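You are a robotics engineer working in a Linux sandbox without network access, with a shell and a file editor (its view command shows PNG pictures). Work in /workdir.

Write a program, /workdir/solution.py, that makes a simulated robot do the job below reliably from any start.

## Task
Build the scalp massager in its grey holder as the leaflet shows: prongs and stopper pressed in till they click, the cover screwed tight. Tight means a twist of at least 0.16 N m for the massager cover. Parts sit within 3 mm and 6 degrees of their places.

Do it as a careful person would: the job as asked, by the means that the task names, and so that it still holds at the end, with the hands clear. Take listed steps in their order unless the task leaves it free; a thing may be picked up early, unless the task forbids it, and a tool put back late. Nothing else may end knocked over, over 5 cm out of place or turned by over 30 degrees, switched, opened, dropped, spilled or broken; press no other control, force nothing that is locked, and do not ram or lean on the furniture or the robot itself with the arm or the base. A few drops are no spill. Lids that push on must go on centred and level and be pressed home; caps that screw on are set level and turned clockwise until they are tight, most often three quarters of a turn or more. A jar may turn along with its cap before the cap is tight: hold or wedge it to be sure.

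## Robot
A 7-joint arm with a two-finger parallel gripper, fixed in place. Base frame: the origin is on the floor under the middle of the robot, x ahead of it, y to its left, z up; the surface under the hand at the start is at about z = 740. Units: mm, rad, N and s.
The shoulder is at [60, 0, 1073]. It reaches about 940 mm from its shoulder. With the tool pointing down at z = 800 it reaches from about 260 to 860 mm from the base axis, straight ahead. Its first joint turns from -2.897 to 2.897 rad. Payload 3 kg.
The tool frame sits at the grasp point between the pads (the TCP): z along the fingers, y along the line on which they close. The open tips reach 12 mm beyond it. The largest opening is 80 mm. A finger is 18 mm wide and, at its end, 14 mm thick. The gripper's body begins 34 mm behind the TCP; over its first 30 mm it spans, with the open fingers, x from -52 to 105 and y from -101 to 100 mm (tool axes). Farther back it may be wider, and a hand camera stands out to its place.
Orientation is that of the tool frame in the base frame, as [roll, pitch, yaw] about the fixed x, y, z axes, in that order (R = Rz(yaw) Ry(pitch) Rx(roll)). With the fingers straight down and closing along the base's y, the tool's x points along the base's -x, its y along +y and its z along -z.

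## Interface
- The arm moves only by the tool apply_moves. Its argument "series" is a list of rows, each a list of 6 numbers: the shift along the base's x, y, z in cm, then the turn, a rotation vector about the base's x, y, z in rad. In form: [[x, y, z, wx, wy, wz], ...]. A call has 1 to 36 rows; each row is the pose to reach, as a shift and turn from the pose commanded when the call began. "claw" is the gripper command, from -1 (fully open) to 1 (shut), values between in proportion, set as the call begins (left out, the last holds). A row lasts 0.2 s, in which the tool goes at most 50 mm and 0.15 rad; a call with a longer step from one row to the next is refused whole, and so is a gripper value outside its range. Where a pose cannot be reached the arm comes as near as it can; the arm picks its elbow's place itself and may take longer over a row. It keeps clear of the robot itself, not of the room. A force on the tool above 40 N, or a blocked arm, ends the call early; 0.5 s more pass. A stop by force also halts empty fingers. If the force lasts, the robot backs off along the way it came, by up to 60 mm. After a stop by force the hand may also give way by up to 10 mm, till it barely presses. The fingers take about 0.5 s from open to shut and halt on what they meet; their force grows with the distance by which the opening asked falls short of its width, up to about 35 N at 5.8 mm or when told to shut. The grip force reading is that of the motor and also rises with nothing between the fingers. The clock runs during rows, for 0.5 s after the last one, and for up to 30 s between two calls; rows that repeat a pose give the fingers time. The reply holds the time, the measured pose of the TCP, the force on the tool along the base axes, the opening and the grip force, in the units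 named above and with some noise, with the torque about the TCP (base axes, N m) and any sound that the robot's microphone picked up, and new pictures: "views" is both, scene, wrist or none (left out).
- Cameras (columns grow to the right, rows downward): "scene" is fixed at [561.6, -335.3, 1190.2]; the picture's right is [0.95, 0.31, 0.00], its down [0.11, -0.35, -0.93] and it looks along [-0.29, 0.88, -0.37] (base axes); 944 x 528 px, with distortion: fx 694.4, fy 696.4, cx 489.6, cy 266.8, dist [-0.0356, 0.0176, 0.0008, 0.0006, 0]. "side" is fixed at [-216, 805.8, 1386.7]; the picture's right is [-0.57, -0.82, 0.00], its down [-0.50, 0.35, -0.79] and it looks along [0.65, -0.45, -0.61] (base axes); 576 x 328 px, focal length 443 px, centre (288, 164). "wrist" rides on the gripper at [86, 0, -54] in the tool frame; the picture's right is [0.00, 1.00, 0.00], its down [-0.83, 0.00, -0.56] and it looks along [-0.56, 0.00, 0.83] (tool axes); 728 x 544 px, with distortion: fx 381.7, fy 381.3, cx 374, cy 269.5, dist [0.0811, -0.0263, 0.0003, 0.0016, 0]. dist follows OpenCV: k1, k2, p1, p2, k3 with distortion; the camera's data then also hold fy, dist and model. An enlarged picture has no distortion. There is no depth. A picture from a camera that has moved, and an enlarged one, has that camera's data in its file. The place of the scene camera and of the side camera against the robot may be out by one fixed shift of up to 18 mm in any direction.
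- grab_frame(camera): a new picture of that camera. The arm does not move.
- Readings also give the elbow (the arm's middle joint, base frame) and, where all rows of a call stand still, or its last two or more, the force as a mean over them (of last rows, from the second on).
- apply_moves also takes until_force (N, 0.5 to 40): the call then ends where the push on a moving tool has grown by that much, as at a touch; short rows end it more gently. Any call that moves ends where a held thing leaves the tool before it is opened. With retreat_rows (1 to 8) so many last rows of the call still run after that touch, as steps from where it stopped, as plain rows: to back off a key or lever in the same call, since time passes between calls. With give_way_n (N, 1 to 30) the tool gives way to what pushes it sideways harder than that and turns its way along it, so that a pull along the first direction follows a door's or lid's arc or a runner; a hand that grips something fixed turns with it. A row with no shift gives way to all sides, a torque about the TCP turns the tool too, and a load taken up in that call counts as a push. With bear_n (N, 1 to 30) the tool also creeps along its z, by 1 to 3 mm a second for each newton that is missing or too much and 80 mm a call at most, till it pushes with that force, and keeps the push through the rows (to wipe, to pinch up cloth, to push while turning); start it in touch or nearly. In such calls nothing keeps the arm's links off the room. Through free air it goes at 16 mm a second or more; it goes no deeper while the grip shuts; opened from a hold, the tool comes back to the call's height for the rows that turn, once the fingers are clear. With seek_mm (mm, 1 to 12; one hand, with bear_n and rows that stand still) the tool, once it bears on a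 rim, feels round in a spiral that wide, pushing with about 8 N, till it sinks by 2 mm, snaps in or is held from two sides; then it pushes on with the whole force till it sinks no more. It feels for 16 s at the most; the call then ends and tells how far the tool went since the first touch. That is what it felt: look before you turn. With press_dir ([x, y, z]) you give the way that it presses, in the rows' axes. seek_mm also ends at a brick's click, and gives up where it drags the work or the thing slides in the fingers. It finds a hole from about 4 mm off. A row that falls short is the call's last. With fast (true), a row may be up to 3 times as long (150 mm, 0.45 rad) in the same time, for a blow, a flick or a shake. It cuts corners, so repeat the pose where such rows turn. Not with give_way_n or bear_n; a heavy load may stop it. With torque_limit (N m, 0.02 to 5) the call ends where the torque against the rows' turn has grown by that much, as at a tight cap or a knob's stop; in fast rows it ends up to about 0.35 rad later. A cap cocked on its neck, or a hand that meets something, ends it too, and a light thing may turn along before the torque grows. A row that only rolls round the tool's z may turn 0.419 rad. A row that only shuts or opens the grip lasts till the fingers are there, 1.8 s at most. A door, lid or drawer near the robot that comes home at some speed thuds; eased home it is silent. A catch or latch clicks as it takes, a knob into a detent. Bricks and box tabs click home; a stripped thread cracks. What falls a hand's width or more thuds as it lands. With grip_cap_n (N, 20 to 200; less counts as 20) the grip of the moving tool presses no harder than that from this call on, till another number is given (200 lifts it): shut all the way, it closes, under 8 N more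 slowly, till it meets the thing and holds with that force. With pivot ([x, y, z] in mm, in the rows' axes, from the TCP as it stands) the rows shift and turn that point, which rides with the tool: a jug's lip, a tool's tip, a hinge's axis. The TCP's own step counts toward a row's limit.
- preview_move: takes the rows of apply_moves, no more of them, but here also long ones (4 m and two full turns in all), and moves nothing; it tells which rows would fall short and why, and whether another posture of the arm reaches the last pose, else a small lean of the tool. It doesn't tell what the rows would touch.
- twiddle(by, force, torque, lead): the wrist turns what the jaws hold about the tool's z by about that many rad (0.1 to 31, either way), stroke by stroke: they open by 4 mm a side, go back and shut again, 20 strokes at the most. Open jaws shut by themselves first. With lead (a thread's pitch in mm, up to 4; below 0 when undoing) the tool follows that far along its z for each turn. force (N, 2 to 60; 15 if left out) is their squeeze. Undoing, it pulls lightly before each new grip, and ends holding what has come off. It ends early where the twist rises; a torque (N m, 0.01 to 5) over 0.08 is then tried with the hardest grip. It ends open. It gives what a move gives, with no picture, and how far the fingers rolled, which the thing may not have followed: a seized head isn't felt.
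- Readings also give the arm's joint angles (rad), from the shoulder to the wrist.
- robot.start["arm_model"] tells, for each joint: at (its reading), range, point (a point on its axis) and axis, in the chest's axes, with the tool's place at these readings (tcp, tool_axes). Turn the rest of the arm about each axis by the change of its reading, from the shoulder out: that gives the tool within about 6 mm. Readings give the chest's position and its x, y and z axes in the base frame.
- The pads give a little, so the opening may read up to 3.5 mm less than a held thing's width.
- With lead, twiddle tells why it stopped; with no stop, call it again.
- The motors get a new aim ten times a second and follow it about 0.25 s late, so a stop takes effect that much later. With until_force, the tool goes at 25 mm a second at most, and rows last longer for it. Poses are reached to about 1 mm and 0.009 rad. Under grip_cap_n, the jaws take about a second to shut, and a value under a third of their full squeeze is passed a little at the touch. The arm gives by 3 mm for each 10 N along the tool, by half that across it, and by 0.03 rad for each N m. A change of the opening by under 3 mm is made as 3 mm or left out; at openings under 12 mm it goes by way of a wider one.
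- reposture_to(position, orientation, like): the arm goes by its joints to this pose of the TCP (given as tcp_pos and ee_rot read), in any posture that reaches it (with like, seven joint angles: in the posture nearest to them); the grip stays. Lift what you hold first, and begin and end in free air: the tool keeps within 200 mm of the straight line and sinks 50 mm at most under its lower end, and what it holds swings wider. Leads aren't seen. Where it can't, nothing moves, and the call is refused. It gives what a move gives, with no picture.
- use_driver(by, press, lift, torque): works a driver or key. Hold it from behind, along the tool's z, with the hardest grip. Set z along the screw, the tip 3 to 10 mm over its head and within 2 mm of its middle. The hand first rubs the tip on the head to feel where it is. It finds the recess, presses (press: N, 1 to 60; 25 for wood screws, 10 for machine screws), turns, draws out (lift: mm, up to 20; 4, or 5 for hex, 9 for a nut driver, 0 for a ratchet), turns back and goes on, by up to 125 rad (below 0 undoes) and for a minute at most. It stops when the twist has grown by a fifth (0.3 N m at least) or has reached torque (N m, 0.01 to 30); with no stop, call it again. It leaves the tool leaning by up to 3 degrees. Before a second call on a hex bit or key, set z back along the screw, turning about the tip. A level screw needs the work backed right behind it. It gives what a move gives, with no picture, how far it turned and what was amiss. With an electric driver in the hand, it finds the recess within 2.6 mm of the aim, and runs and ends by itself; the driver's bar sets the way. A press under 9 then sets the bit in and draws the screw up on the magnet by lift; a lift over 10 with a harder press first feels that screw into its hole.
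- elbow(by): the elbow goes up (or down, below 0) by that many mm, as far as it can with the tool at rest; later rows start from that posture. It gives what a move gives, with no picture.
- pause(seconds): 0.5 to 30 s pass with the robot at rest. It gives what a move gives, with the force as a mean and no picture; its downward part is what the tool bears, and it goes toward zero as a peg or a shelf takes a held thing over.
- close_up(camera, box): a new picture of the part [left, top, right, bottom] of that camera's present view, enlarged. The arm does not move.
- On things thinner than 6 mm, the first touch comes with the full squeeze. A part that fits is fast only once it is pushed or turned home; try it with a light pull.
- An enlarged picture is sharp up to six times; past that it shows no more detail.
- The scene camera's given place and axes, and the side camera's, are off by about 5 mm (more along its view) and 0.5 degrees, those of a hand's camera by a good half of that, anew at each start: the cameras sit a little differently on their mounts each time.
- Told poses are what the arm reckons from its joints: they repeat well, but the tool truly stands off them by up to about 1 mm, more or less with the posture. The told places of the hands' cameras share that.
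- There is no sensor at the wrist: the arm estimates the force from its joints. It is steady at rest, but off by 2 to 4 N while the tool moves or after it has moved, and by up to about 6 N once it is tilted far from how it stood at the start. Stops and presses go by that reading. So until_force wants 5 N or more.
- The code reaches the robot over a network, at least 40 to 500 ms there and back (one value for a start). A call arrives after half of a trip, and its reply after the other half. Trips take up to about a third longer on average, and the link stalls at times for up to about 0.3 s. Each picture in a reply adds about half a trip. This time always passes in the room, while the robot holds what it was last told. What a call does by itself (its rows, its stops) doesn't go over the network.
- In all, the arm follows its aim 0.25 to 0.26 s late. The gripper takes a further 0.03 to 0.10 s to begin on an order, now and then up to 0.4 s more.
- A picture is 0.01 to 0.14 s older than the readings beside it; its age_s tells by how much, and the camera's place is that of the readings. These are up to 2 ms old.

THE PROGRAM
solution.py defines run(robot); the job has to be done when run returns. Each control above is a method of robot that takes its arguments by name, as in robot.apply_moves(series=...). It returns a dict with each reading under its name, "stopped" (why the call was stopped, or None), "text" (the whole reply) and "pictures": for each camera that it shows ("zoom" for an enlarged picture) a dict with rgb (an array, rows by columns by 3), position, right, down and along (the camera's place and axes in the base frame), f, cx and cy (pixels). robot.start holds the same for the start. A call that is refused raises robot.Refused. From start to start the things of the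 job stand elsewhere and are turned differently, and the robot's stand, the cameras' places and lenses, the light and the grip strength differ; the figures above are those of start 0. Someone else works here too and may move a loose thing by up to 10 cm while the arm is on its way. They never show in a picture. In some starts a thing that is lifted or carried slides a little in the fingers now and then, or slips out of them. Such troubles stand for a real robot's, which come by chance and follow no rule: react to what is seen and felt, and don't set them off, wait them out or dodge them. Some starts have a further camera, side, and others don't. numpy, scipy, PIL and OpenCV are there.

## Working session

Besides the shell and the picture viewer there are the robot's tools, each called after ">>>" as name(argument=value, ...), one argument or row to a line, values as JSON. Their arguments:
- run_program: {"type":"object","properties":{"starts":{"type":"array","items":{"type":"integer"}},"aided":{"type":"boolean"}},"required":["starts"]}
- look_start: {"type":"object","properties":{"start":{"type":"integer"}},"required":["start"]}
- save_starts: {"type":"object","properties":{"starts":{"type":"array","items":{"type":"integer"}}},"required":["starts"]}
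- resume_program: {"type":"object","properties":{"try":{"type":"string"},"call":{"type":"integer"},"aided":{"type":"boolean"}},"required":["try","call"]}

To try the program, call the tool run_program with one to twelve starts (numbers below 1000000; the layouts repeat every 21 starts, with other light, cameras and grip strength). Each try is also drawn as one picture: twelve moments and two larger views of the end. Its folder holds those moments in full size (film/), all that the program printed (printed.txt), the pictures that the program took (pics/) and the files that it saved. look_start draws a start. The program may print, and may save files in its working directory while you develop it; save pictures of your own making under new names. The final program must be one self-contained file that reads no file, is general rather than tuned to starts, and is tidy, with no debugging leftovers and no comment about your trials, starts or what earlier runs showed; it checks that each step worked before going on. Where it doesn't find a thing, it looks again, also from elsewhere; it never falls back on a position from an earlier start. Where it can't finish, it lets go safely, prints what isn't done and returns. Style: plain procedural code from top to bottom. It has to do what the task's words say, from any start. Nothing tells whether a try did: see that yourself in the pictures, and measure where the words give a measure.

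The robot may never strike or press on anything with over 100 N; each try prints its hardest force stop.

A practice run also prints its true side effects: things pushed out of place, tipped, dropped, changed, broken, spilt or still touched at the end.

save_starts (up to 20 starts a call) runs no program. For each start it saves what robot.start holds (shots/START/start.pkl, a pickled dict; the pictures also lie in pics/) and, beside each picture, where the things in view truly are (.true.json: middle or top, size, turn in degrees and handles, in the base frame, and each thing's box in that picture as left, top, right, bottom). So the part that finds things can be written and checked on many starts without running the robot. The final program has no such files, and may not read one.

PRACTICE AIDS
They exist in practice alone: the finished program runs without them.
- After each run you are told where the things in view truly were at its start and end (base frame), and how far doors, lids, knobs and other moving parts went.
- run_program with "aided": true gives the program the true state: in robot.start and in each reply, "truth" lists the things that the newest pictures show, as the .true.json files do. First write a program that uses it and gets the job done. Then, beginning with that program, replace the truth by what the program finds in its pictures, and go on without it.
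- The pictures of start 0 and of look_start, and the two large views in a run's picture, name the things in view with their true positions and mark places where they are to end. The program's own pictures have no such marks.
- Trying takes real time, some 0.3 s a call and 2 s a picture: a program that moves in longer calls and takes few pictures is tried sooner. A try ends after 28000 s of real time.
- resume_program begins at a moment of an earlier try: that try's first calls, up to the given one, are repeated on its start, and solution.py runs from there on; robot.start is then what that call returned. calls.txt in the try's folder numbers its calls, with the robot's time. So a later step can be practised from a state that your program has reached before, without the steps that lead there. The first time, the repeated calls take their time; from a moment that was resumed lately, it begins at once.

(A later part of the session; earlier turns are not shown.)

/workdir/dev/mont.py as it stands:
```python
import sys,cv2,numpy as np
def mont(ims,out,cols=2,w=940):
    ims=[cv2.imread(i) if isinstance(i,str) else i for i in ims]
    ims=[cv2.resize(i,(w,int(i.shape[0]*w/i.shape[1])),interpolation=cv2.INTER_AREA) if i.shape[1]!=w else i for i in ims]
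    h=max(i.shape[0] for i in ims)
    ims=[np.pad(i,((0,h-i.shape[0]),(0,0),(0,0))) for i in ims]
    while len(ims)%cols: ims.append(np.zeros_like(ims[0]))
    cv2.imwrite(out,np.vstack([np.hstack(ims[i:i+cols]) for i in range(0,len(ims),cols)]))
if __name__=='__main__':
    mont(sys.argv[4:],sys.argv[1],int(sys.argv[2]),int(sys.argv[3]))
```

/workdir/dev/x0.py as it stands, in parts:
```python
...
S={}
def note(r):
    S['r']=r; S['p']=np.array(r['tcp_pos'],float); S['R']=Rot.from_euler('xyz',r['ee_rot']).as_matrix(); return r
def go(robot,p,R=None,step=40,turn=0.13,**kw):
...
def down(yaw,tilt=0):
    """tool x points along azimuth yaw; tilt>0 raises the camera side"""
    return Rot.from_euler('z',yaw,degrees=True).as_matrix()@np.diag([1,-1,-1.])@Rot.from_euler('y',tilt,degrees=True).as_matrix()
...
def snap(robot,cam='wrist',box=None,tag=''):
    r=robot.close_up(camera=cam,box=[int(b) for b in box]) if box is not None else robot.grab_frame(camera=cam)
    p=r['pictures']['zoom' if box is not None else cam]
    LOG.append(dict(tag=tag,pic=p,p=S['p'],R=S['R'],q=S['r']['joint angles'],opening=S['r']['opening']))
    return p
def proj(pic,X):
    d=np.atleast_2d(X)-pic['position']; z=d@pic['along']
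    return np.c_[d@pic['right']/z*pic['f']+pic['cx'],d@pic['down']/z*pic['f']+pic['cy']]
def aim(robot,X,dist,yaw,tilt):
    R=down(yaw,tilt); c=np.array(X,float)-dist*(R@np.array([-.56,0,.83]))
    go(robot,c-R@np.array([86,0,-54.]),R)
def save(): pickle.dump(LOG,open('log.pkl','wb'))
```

View /tmp/a.png

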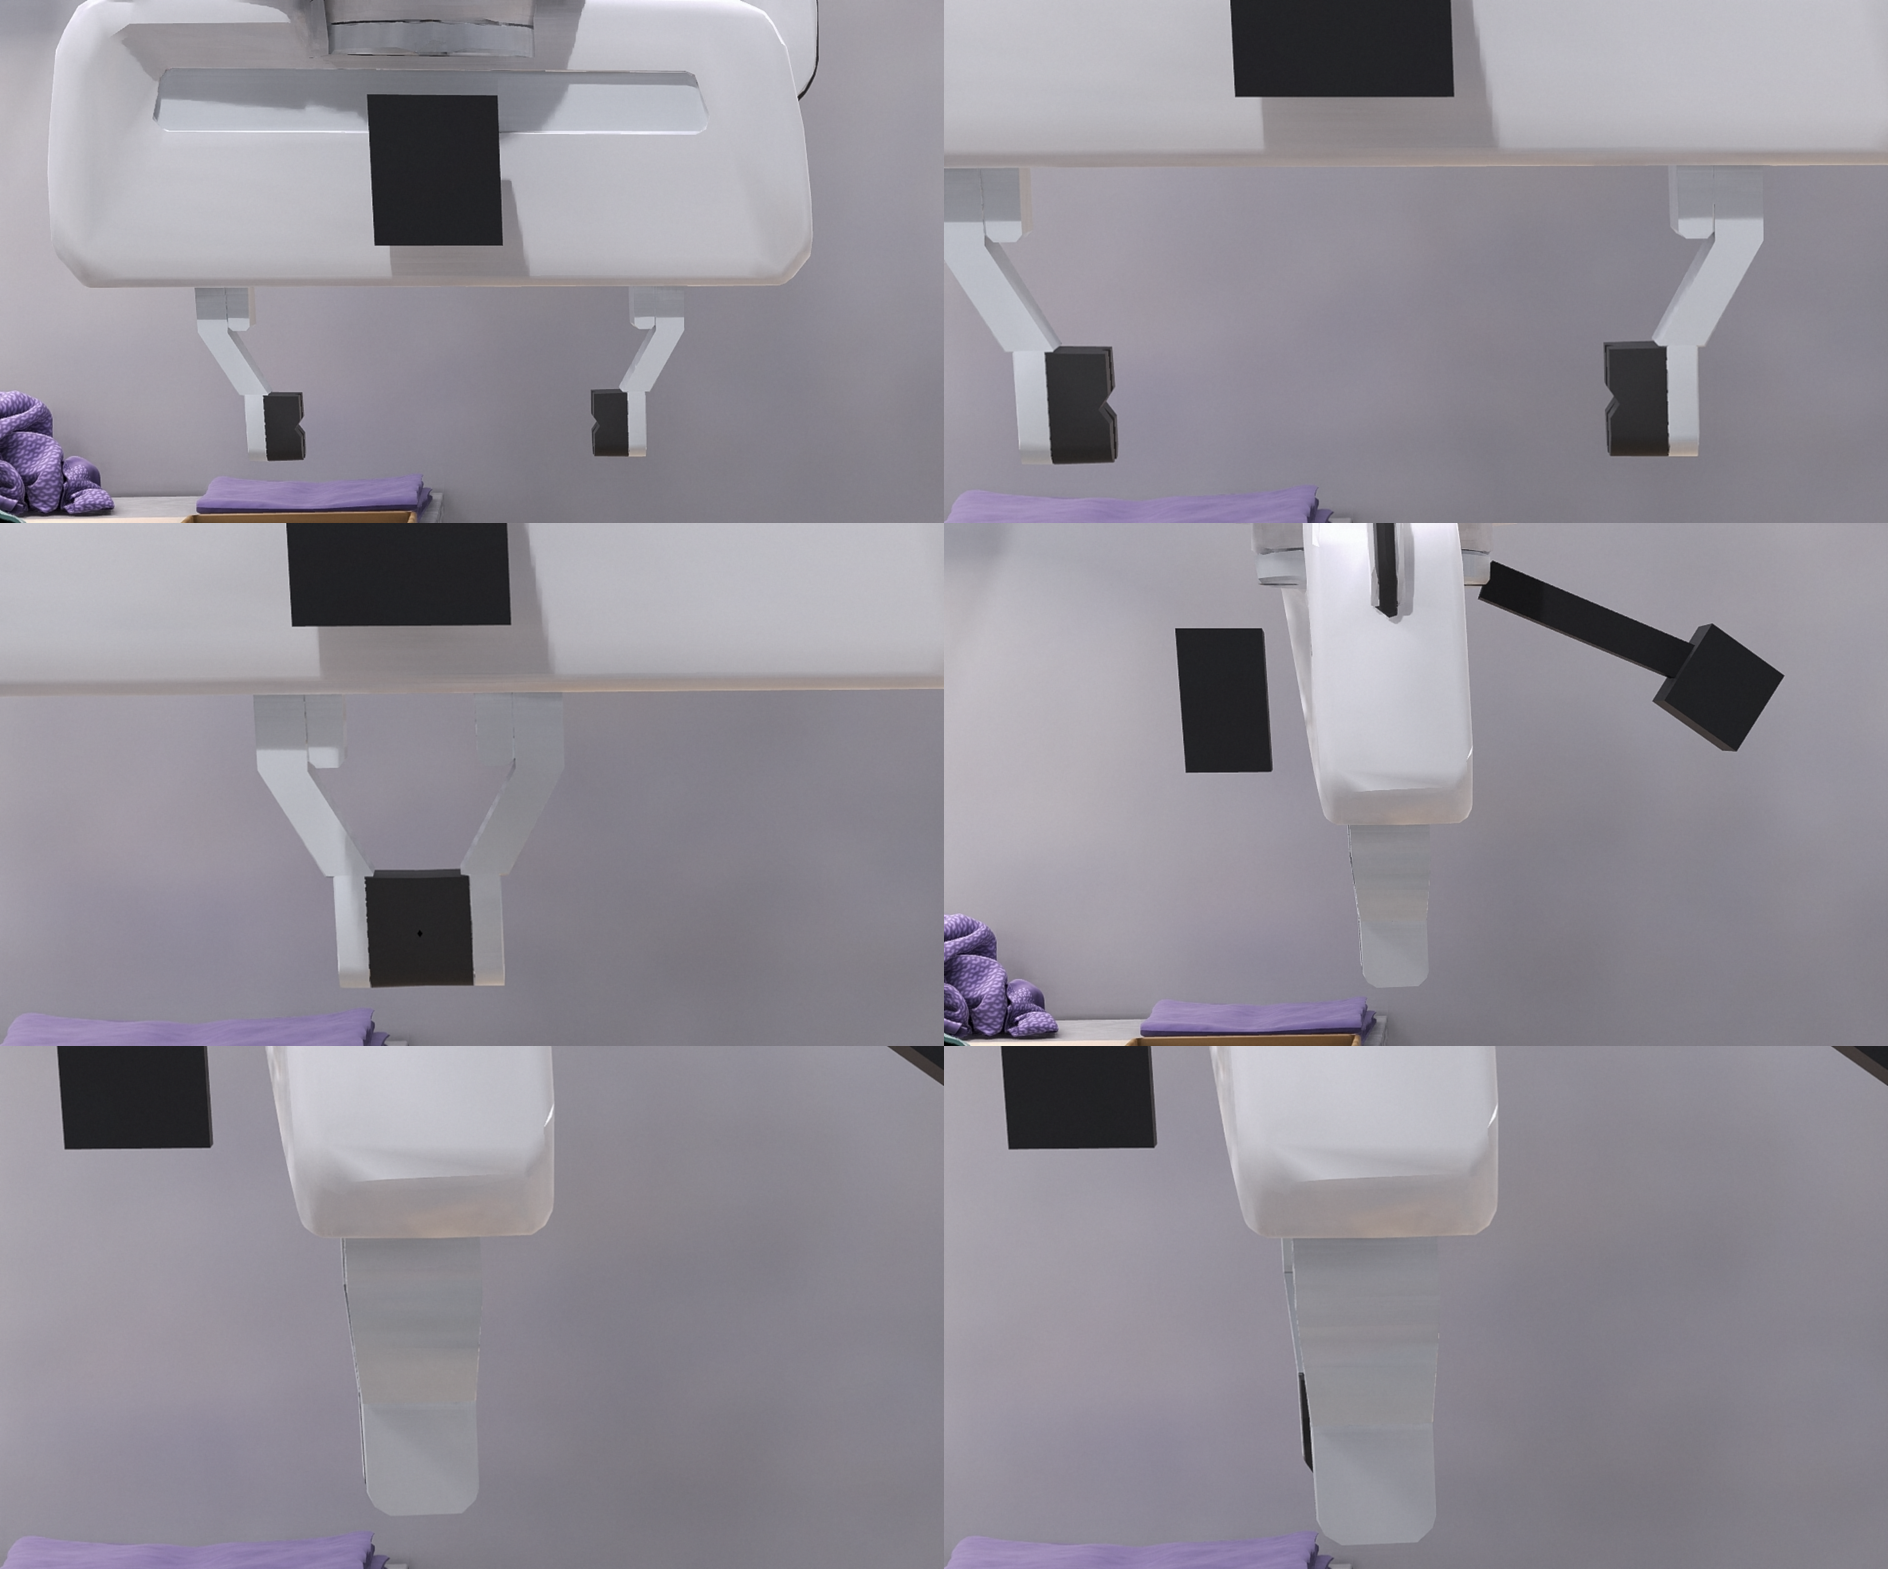

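```bash
cd /workdir; cat > /tmp/h.py <<'EOF'
import pickle,numpy as np
L=pickle.load(open('runs/003_start2/log.pkl','rb'))
Z=[l for l in L if l['tag']]
def bp(l,u,v,axis,val):
    p=l['pic']; d=p['along']+p['right']*(u-p['cx'])/p['f']+p['down']*(v-p['cy'])/p['f']
    o=l['R'].T@(p['position']-l['p']); d=l['R'].T@d
    t=(val-o[axis])/d[axis]; return np.round(o+t*d,1)
print('side', np.round(Z[4]['R'].T@(Z[4]['pic']['position']-Z[4]['p'])))
l=Z[4]
for n,(u,v),y in [('tipL',(1362,987),14),('tipR',(1428,985),14),('padtop',(1360,918),14),('fbaseL',(1348,826),26),('fbaseR',(1430,826),26),('hbL',(1330,823),92),('hbR',(1468,821),92),('boxBL',(1186,772),15),('boxBR',(1270,771),15),('boxTL',(1175,628),15),('cam1',(1735,751),13),('cam2',(1783,676),13),('cam3',(1712,624),13),('cam4',(1654,701),-13),('stalk',(1479,598),0),('hT',(1280,590),0),('hTR',(1466,600),90)]:
    print(n,bp(l,u-944,v-523,1,y*np.sign((l['R'].T@(l['pic']['position']-l['p']))[1])))
l=Z[0]; print('front')
for n,(u,v),x in [('padLin',(305,459),-9),('padLout',(247,459),-9),('padRin',(592,456),-9),('padRout',(646,456),-9),('padtop',(302,394),-9),('groove',(298,427),-9),('knee',(197,332),-10),('kneeR',(684,330),-10),('kneein',(250,330),-10),('hb',(80,287),-18),('hbR',(790,284),-18),('hL',(50,240),-18),('hR',(812,250),-18),('box',(374,245),-56),('boxR',(502,245),-56),('boxT',(367,95),-56)]:
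    print(n,bp(l,u,v,0,x))
EOF
python3 /tmp/h.py
```

```text
side [-26. 667. -63.]
tipL [-19.4  14.   10.8]
tipR [-1.6 14.  10.8]
padtop [-18.9  14.   -7.6]
fbaseL [-20.8  26.  -32.2]
fbaseR [  0.4  26.  -31.9]
hbL [-25.5  92.  -36.1]
hbR [  6.6  92.  -36.1]
boxBL [-61.7  15.  -45.9]
boxBR [-40.1  15.  -46. ]
boxTL [-61.7  15.  -81.5]
cam1 [ 84.1  13.  -49.8]
cam2 [ 97.4  13.  -69.1]
cam3 [ 78.2  13.  -82.5]
cam4 [ 65.7 -13.  -62.9]
stalk [ 17.3   0.  -89.5]
hT [-34.8   0.  -91.4]
hTR [  8.4  90.  -85.4]
front
padLin [ -9.  -49.4  10.8]
padLout [ -9.  -64.8  10.6]
padRin [-9.  28.5 11. ]
padRout [-9.  43.4 11.2]
padtop [ -9.  -49.2  -6.5]
groove [ -9.  -50.7   2.2]
knee [-10.  -75.5 -23. ]
kneeR [-10.   54.4 -22.8]
kneein [-10.  -61.7 -23.5]
hb [ -18.  -103.4  -34.9]
hbR [-18.   82.7 -35.1]
hL [ -18.  -109.9  -46.7]
hR [-18.   88.7 -43.9]
box [-56.  -26.  -45.9]
boxR [-56.    5.5 -45.8]
boxT [-56.  -25.8 -81. ]
```

```bash
cd /workdir; cat dev/x0.py > solution.py; cat >> solution.py <<'EOF'
def zoom_at(robot,pic,X,half,tag):
    u=proj(pic,X)[0]; d=(np.array(X)-pic['position'])@pic['along']; h=half/d*pic['f']
    H,W=pic['rgb'].shape[:2]
    return snap(robot,'wrist' if W==728 else 'scene',[max(0,u[0]-h),max(0,u[1]-h),min(W,u[0]+h),min(H,u[1]+h)],tag)
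def run(robot):
    note(robot.start)
    p=robot.start['pictures']['wrist']
    d=p['along']+p['right']*(380-p['cx'])/p['f']+p['down']*(312-p['cy'])/p['f']
    H=p['position']+d*(785-p['position'][2])/d[2]; print('holder',H)
    T={'holder':(H-[0,0,10],75),'plate':([126,473,747],60),'tank':([253,584,776],50),'block':([440,365,770],110),'stopper':([525,365,783],25),'prong':([487,477,746],30),'cover':([538,582,774],55)}
    for n,(X,half) in T.items():
        az=np.degrees(np.arctan2(X[1],X[0]-60))
        for yaw,tilt,dist in((az+180,34,220),(az+180,-10,260),(az+260,10,240)):
            aim(robot,X,dist,yaw,tilt); go(robot,S['p'])
            print(n,S['p'],S['r']['joint angles'])
            w=snap(robot,'wrist',None,n+'_full')
            zoom_at(robot,w,X,half,n)
    go(robot,[300,300,1050],down(220))
    for n,(X,half) in T.items(): zoom_at(robot,robot.start['pictures']['scene'],X,half,n+'_scene')
    save()
EOF
```

```text
(no output)
```

>>> run_program(
  starts=[7],
  aided=true,
)

```text
start 7: the program ran to its end; ended at 83 s after 92 calls; force stops 0; side effects: none; picture: runs/004_start7/film.png
truly, at the start (base frame, mm): prong plate middle [126.0, 473.0, 747.0], turned 17.0 degrees; oil tank middle [253.0, 584.0, 776.0], turned -177.0 degrees; roller prong middle [395.0, 618.0, 746.0], turned 11.0 degrees; roller prong middle [487.0, 477.0, 746.0], turned 18.0 degrees; roller prong middle [325.0, 628.0, 746.0], turned -20.0 degrees; roller prong middle [554.0, 318.0, 746.0], turned -55.0 degrees; roller prong middle [561.0, 454.0, 746.0], turned 3.0 degrees; massager cover middle [538.0, 582.0, 774.0], turned -117.0 degrees; filler stopper middle [525.0, 365.0, 783.0], turned 180.0 degrees; address label middle [-25.0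, 463.0, 815.0], turned 0.0 degrees; label feeder middle [-25.0, 506.0, 777.0], turned 0.0 degrees; massager leaflet middle [348.0, 768.0, 873.0], turned 2.0 degrees; prong block middle [440.0, 365.0, 760.0], turned 0.0 degrees; balm tin middle [-45.0, 355.0, 750.0], turned 0.0 degrees; pink mailer right inner wall middle [-137.0, 439.0, 741.0], turned to 0.0 degrees (shut 90.0, open 0.0)
truly, at the end (base frame, mm): prong plate middle [126.0, 473.0, 747.0], turned 17.0 degrees; oil tank middle [253.0, 584.0, 776.0], turned -177.0 degrees; roller prong middle [395.0, 618.0, 746.0], turned 11.0 degrees; roller prong middle [487.0, 477.0, 746.0], turned 18.0 degrees; roller prong middle [325.0, 628.0, 746.0], turned -20.0 degrees; roller prong middle [554.0, 318.0, 746.0], turned -55.0 degrees; roller prong middle [561.0, 454.0, 746.0], turned 3.0 degrees; massager cover middle [538.0, 582.0, 774.0], turned -117.0 degrees; filler stopper middle [525.0, 365.0, 783.0], turned 180.0 degrees; prong block middle [440.0, 365.0, 760.0], turned 0.0 degrees; address label middle [-25.0, 463.0, 815.0], turned 0.0 degrees
truly, parts that move: pink mailer right inner wall turns from 90 (shut) to 0 (open) degrees: 0 at the start, 0 to 0 on the way, 0 at the end; pink mailer right wall top turns from 90 (shut) to 0 (open) degrees: 0 at the start, 0 to 0 on the way, 0 at the end; pink mailer right outer wall turns from 90 (shut) to 0 (open) degrees: -0 at the start, -0 to -0 on the way, -0 at the end
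holder [362.70345581 511.33771052 785.        ]
holder [383.7 546.5 902.6] [1.026, 0.873, 0.017, 1.14, -0.014, 1.721, 0.009]
holder [318.4 437.6 924.4] [0.998, 0.058, 0.038, 2.484, -0.01, 0.424, 0.009]
holder [379.8 495.7 925.8] [0.955, 0.323, 0.082, 2.028, -0.264, 0.84, -1.218]
plate [131.2 513.6 874.9] [1.328, 0.527, 0.115, 1.822, -0.049, 1.391, 0.037]
plate [114.  387.8 895.6] [1.297, -0.155, 0.154, 2.859, 0.073, 0.271, -0.052]
plate [147.9 466.1 899.3] [1.281, 0.091, 0.136, 2.456, -0.311, 0.648, -1.155]
tank [265.8 623.  902.9] [1.302, 0.988, -0.093, 0.935, 0.063, 1.81, -0.03]
tank [225.9 501.3 924.5] [1.395, 0.108, -0.14, 2.416, 0.03, 0.447, -0.019]
tank [272.5 572.9 927.8] [1.288, 0.377, -0.037, 1.941, -0.206, 0.871, -1.258]
block [469.9 393.9 897.7] [1.079, 0.665, -0.389, 1.576, 0.199, 1.541, -0.138]
block [377.4 305.2 918.7] [1.201, -0.108, -0.457, 2.7, -0.143, 0.374, 0.108]
block [452.1 346.4 921.5] [1.243, 0.183, -0.483, 2.281, -0.126, 0.737, -1.3]
stopper [556.9 390.  909.6] [0.99, 0.922, -0.524, 1.148, 0.332, 1.763, -0.185]
stopper [457.2 311.4 932.3] [1.429, 0.045, -0.757, 2.492, 0.072, 0.443, -0.052]
stopper [536.  345.3 934.3] [1.211, 0.356, -0.571, 2.039, 0.021, 0.831, -1.412]
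prong [514.7 503.1 875.3] [0.96, 1.314, -0.466, 0.456, 0.398, 1.997, -0.122]
prong [428.9 412.3 894.9] [1.58, 0.312, -0.705, 2.318, 0.445, 0.442, -0.312]
prong [501.3 459.5 897.8] [1.295, 0.55, -0.501, 1.848, 0.112, 0.838, -1.457]
cover [535.5 545.1 899.3] [1.019, 1.307, -0.489, 0.41, 0.276, 1.838, -0.686]
cover [483.3 514.6 923.4] [1.361, 0.513, -0.515, 1.881, 0.391, 0.665, -0.25]
cover [552.  564.4 925.6] [1.086, 0.838, -0.295, 1.213, 0.054, 1.148, -1.421]
```

```bash
cd /workdir; cat > /tmp/v.py <<'EOF'
import pickle,sys,cv2,numpy as np
sys.path.insert(0,'/workdir/dev')
from mont import mont
L=pickle.load(open('runs/004_start7/log.pkl','rb'))
for n in ['holder','plate','tank','block','stopper','prong','cover']:
    ims=[l['pic']['rgb'][:,:,::-1].copy() for l in L if l['tag'] in (n,n+'_scene')]
    mont(ims,f'/tmp/g_{n}.png',2,728)
print([ (i,l['tag'],l['pic']['rgb'].shape[:2],round(l['pic']['f'])) for i,l in enumerate(L)])
EOF
python3 /tmp/v.py
```

```text
[(0, 'holder_full', (544, 728), 382), (1, 'holder', (543, 728), 806), (2, 'holder_full', (544, 728), 382), (3, 'holder', (543, 728), 947), (4, 'holder_full', (544, 728), 382), (5, 'holder', (543, 728), 876), (6, 'plate_full', (544, 728), 382), (7, 'plate', (543, 728), 1006), (8, 'plate_full', (544, 728), 382), (9, 'plate', (543, 728), 1181), (10, 'plate_full', (544, 728), 382), (11, 'plate', (543, 728), 1100), (12, 'tank_full', (544, 728), 382), (13, 'tank', (543, 728), 1202), (14, 'tank_full', (544, 728), 382), (15, 'tank', (543, 728), 1422), (16, 'tank_full', (544, 728), 382), (17, 'tank', (543, 728), 1314), (18, 'block_full', (544, 728), 382), (19, 'block', (543, 728), 554), (20, 'block_full', (544, 728), 382), (21, 'block', (543, 728), 651), (22, 'block_full', (544, 728), 382), (23, 'block', (543, 728), 602),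 (24, 'stopper_full', (544, 728), 382), (25, 'stopper', (543, 728), 2382), (26, 'stopper_full', (544, 728), 382), (27, 'stopper', (543, 728), 2836), (28, 'stopper_full', (544, 728), 382), (29, 'stopper', (543, 728), 2622), (30, 'prong_full', (544, 728), 382), (31, 'prong', (543, 728), 2033), (32, 'prong_full', (544, 728), 382), (33, 'prong', (543, 728), 2382), (34, 'prong_full', (544, 728), 382), (35, 'prong', (543, 728), 2205), (36, 'cover_full', (544, 728), 382), (37, 'cover', (543, 728), 1120), (38, 'cover_full', (544, 728), 382), (39, 'cover', (543, 728), 1298), (40, 'cover_full', (544, 728), 382), (41, 'cover', (543, 728), 1194), (42, 'holder_scene', (523, 944), 3052), (43, 'plate_scene', (523, 944), 4490), (44, 'tank_scene', (523, 944), 5145), (45, 'block_scene', (523, 944), 1764), (46, 'stopper_scene', (523, 944), 7008), (47, 'prong_scene', (523, 944), 6857), (48, 'cover_scene', (523, 944), 3794)]
```

View /tmp/g_holder.png

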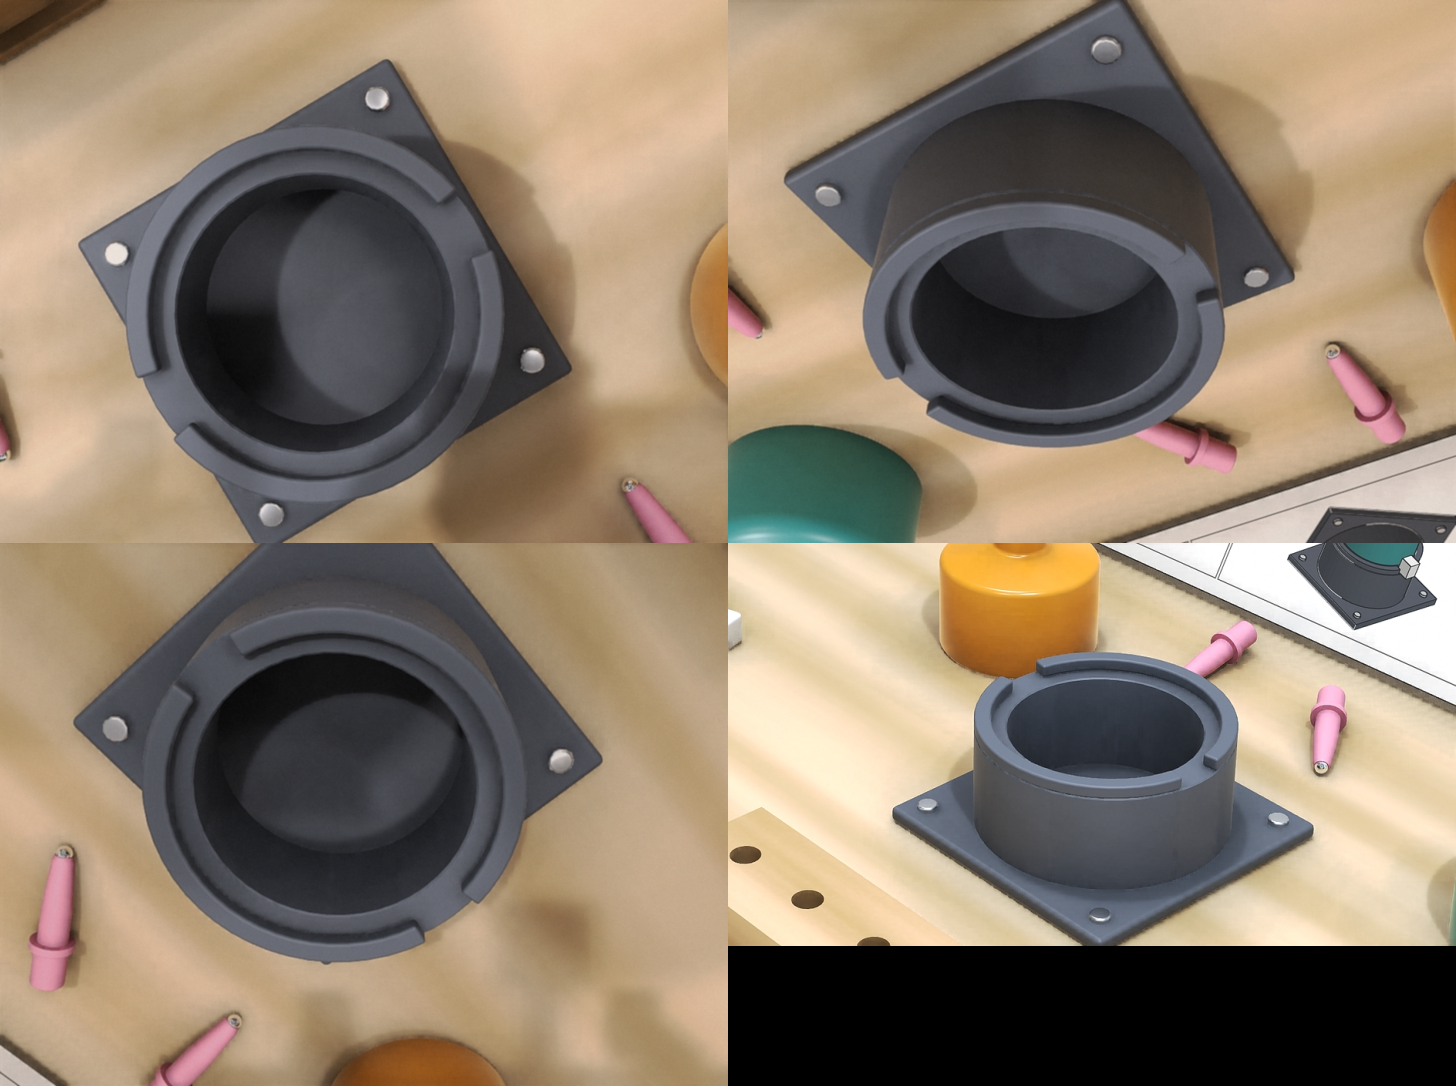

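View /tmp/g_plate.png

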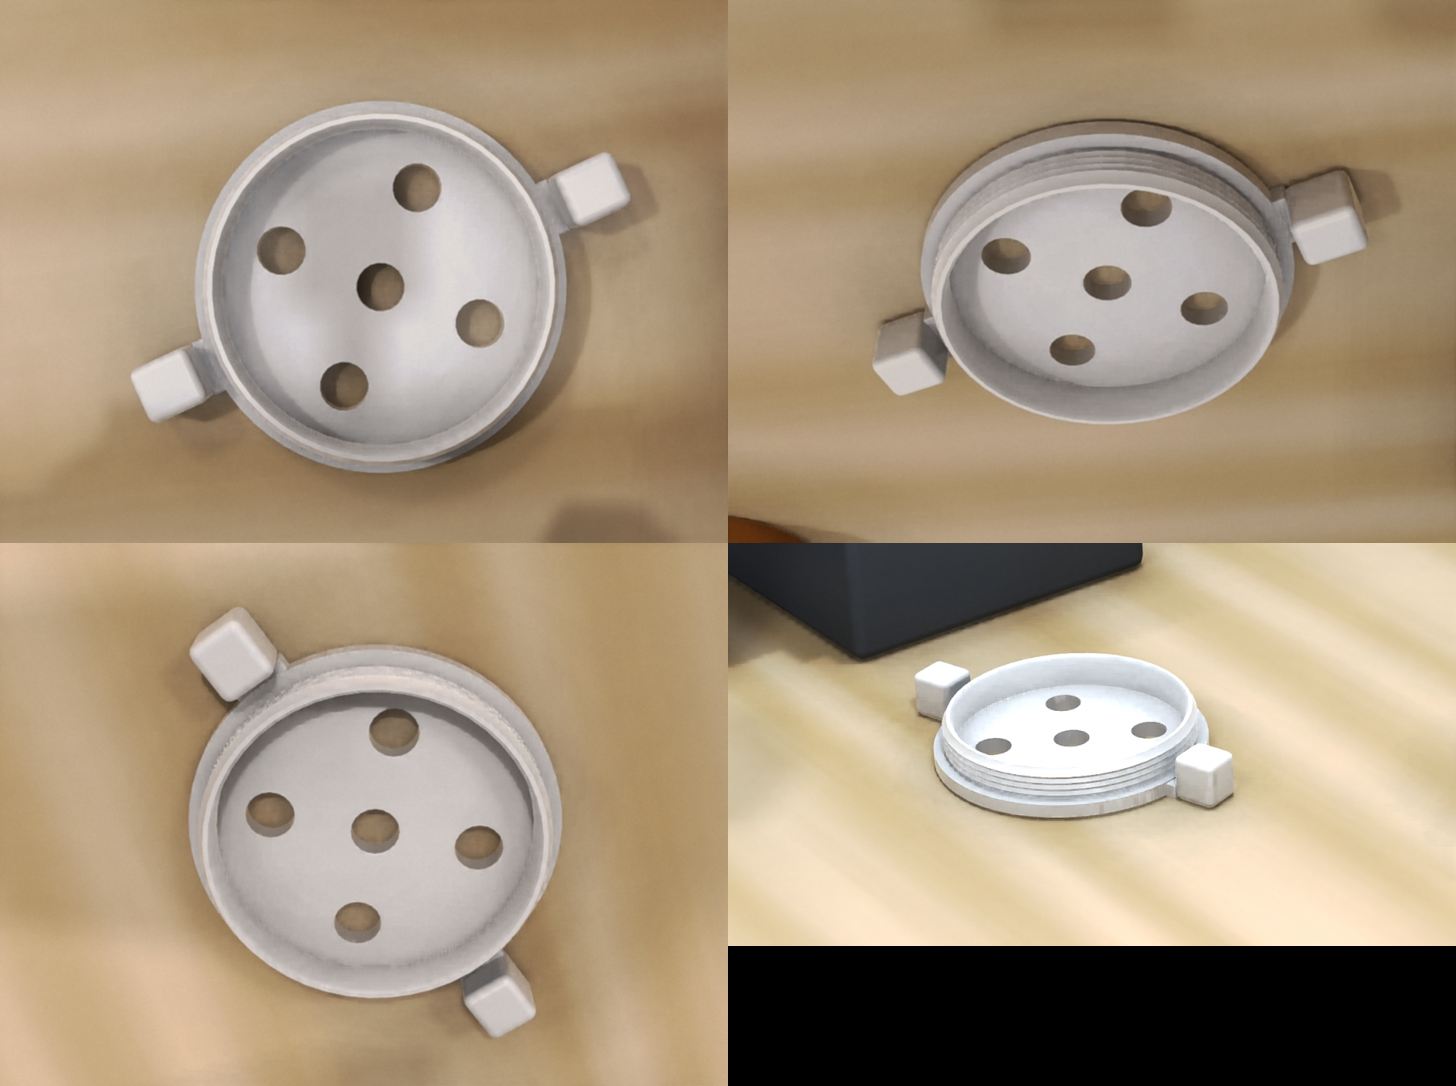

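View /tmp/g_prong.png

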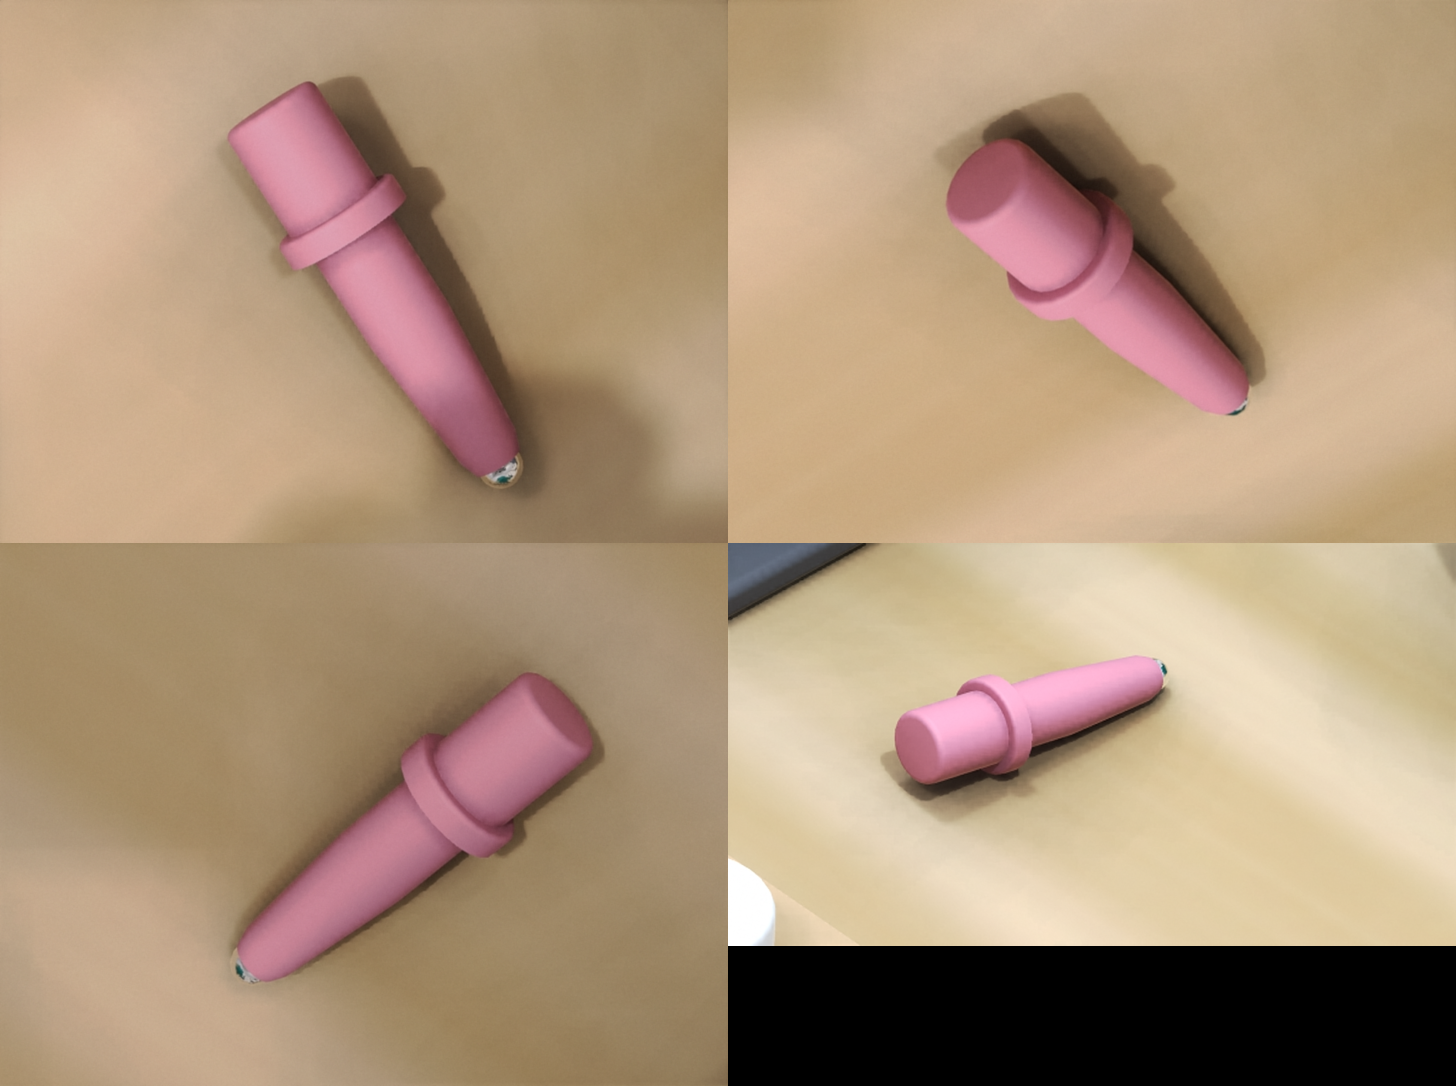

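```bash
cd /workdir; cat > /tmp/v.py <<'EOF'
import pickle,sys,cv2,numpy as np
sys.path.insert(0,'/workdir/dev')
from mont import mont
L=pickle.load(open('runs/004_start7/log.pkl','rb'))
mont([L[i]['pic']['rgb'][:,:,::-1].copy() for i in (13,15,44,37,39,48,19,27,46)],'/tmp/a.png',3,560)
EOF
python3 /tmp/v.py
```

```text
(no output)
```

View /tmp/a.png

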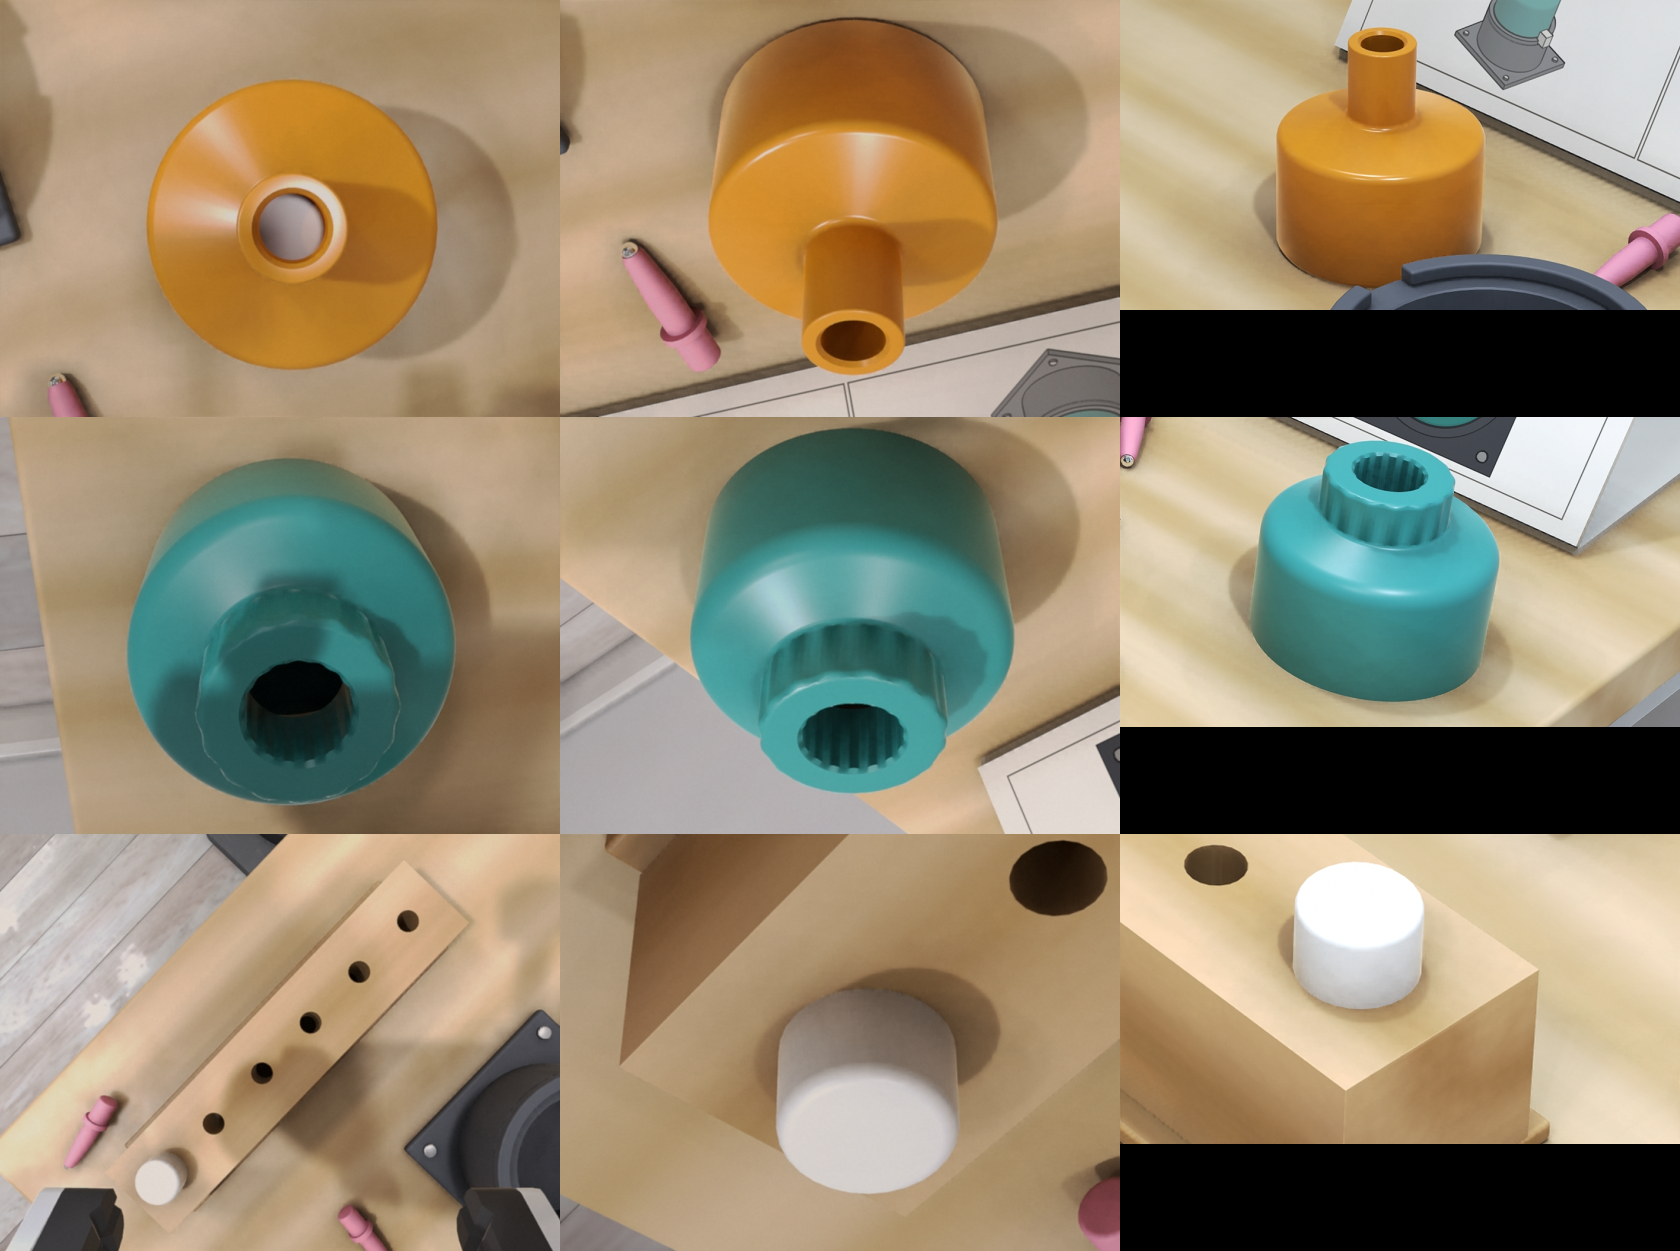

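```bash
cd /workdir
cat > dev/meas.py <<'EOF'
import pickle,sys,cv2,numpy as np
from scipy.spatial.transform import Rotation as Rot
from scipy.optimize import least_squares
from scipy.ndimage import map_coordinates
sys.path.insert(0,'/workdir/dev')
from mont import mont
L=pickle.load(open('/workdir/runs/004_start7/log.pkl','rb'))
def cam(i,cal,dv):
    p=L[i]['pic']; A=np.array([p['right'],p['down'],p['along']])
    return p['position']+A.T@cal[:3]+dv,Rot.from_rotvec(cal[3:]/1000).as_matrix()@A,p
def proj(c,X):
    C,A,p=c; d=(X-C)@A.T
    return d[:,:2]/d[:,2:]*p['f']+[p['cx'],p['cy']]
# hand-picked points: (view, name, u, v)
obs=[(1,'b1',377,98),(1,'b2',116.5,253.5),(1,'b3',271,514),(1,'b4',532,359.5),
(3,'b1',378,48.5),(3,'b2',99.5,196),(3,'b4',528,277.5),
(5,'b2',561,217.5),(5,'b1',115,185.5),
(7,'c',380.5,286.5),(7,'h1',417,187.5),(7,'h2',281.5,250),(7,'h3',344.5,385.5),(7,'h4',479.5,323),
(9,'c',379,282.5),(9,'h1',418,207),(9,'h2',277.5,255.5),(9,'h3',344.5,349.5),(9,'h4',476,308),
(11,'c',375,288),(11,'h1',270,271.5),(11,'h2',357.5,379),(11,'h3',478.5,304.5),(11,'h4',394,189)]
if __name__=='__main__':
    from itertools import permutations
    def ray(i,u,v,z):
        C,A,p=cam(i,np.zeros(6),0); d=A.T@[(u-p['cx'])/p['f'],(v-p['cy'])/p['f'],1]; return C+d*(z-C[2])/d[2]
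    for i,n,u,v in obs: print(i,n,ray(i,u,v,746 if n[0]=='b' else 744).round(1))
EOF
python3 dev/meas.py
```

```text
1 b1 [332.  466.7 746. ]
1 b2 [426.1 466.8 746. ]
1 b3 [426.3 560.9 746. ]
1 b4 [332.  560.9 746. ]
3 b1 [333.  467.7 746. ]
3 b2 [428.4 468.2 746. ]
3 b4 [333.3 563.4 746. ]
5 b2 [328.2 463.4 746. ]
5 b1 [423.  558.3 746. ]
7 c [123.3 476.5 744. ]
7 h1 [112.2 455.7 744. ]
7 h2 [144.  465.4 744. ]
7 h3 [134.3 497.3 744. ]
7 h4 [102.5 487.6 744. ]
9 c [123.6 479.  744. ]
9 h1 [112.5 458.  744. ]
9 h2 [144.7 467.7 744. ]
9 h3 [134.7 500.  744. ]
9 h4 [102.5 490.2 744. ]
11 c [120.6 472.5 744. ]
11 h1 [131.8 493.4 744. ]
11 h2 [ 99.7 483.6 744. ]
11 h3 [109.4 451.6 744. ]
11 h4 [141.6 461.3 744. ]
```

```bash
cd /workdir; cat > dev/meas2.py <<'EOF'
from meas import *
ren={(5,'b2'):'b1',(5,'b1'):'b3',(11,'h1'):'h3',(11,'h2'):'h4',(11,'h3'):'h1',(11,'h4'):'h2'}
obs=[(i,ren.get((i,n),n),u,v) for i,n,u,v in obs]
views=sorted({o[0] for o in obs})
def pts(x):
    hx,hy,hz,ha,hb,px,py,pz,pa,pr=x[6:16]; P={}
    for k in range(4):
        a=ha+np.radians(-135+90*k); P[f'b{k+1}']=np.array([hx+hb*2**.5*np.cos(a),hy+hb*2**.5*np.sin(a),hz])
        a=pa+np.radians(-135+90*k); P[f'h{k+1}']=np.array([px+pr*np.cos(a),py+pr*np.sin(a),pz])
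    P['c']=np.array([px,py,pz]); return P
def res(x):
    P=pts(x); dv=x[16:].reshape(-1,3)
    r=[(proj(cam(i,x[:6],dv[views.index(i)]),P[n][None])[0]-[u,v])/0.7 for i,n,u,v in obs]
    return np.r_[np.concatenate(r),x[:3]/3,x[3:6]/5,x[16:]/0.3]
x=least_squares(res,np.r_[np.zeros(6),380,514,746,0,47,126,473,744,.3,23,np.zeros(3*len(views))]).x
CAL=x[:6]
if __name__=='__main__':
    np.set_printoptions(precision=2,suppress=True)
    print(x[:6],x[6:11],x[11:16],np.degrees(x[14]));print(x[16:].reshape(-1,3)); print(res(x)[:2*len(obs)].std())
EOF
cd dev; python3 meas2.py
```

```text
[-1.63 -2.21 -0.33 -2.67  2.16 -0.62] [379.65 510.14 747.39  -0.    46.92] [125.01 473.39 745.41   0.3   23.45] 16.920517004598082
[[ 0.18 -0.07  0.07]
 [-0.13  0.04 -0.01]
 [-0.05  0.03 -0.06]
 [ 0.04 -0.04  0.  ]
 [-0.1   0.03  0.04]
 [ 0.06  0.01 -0.04]]
0.33486417898938753
```

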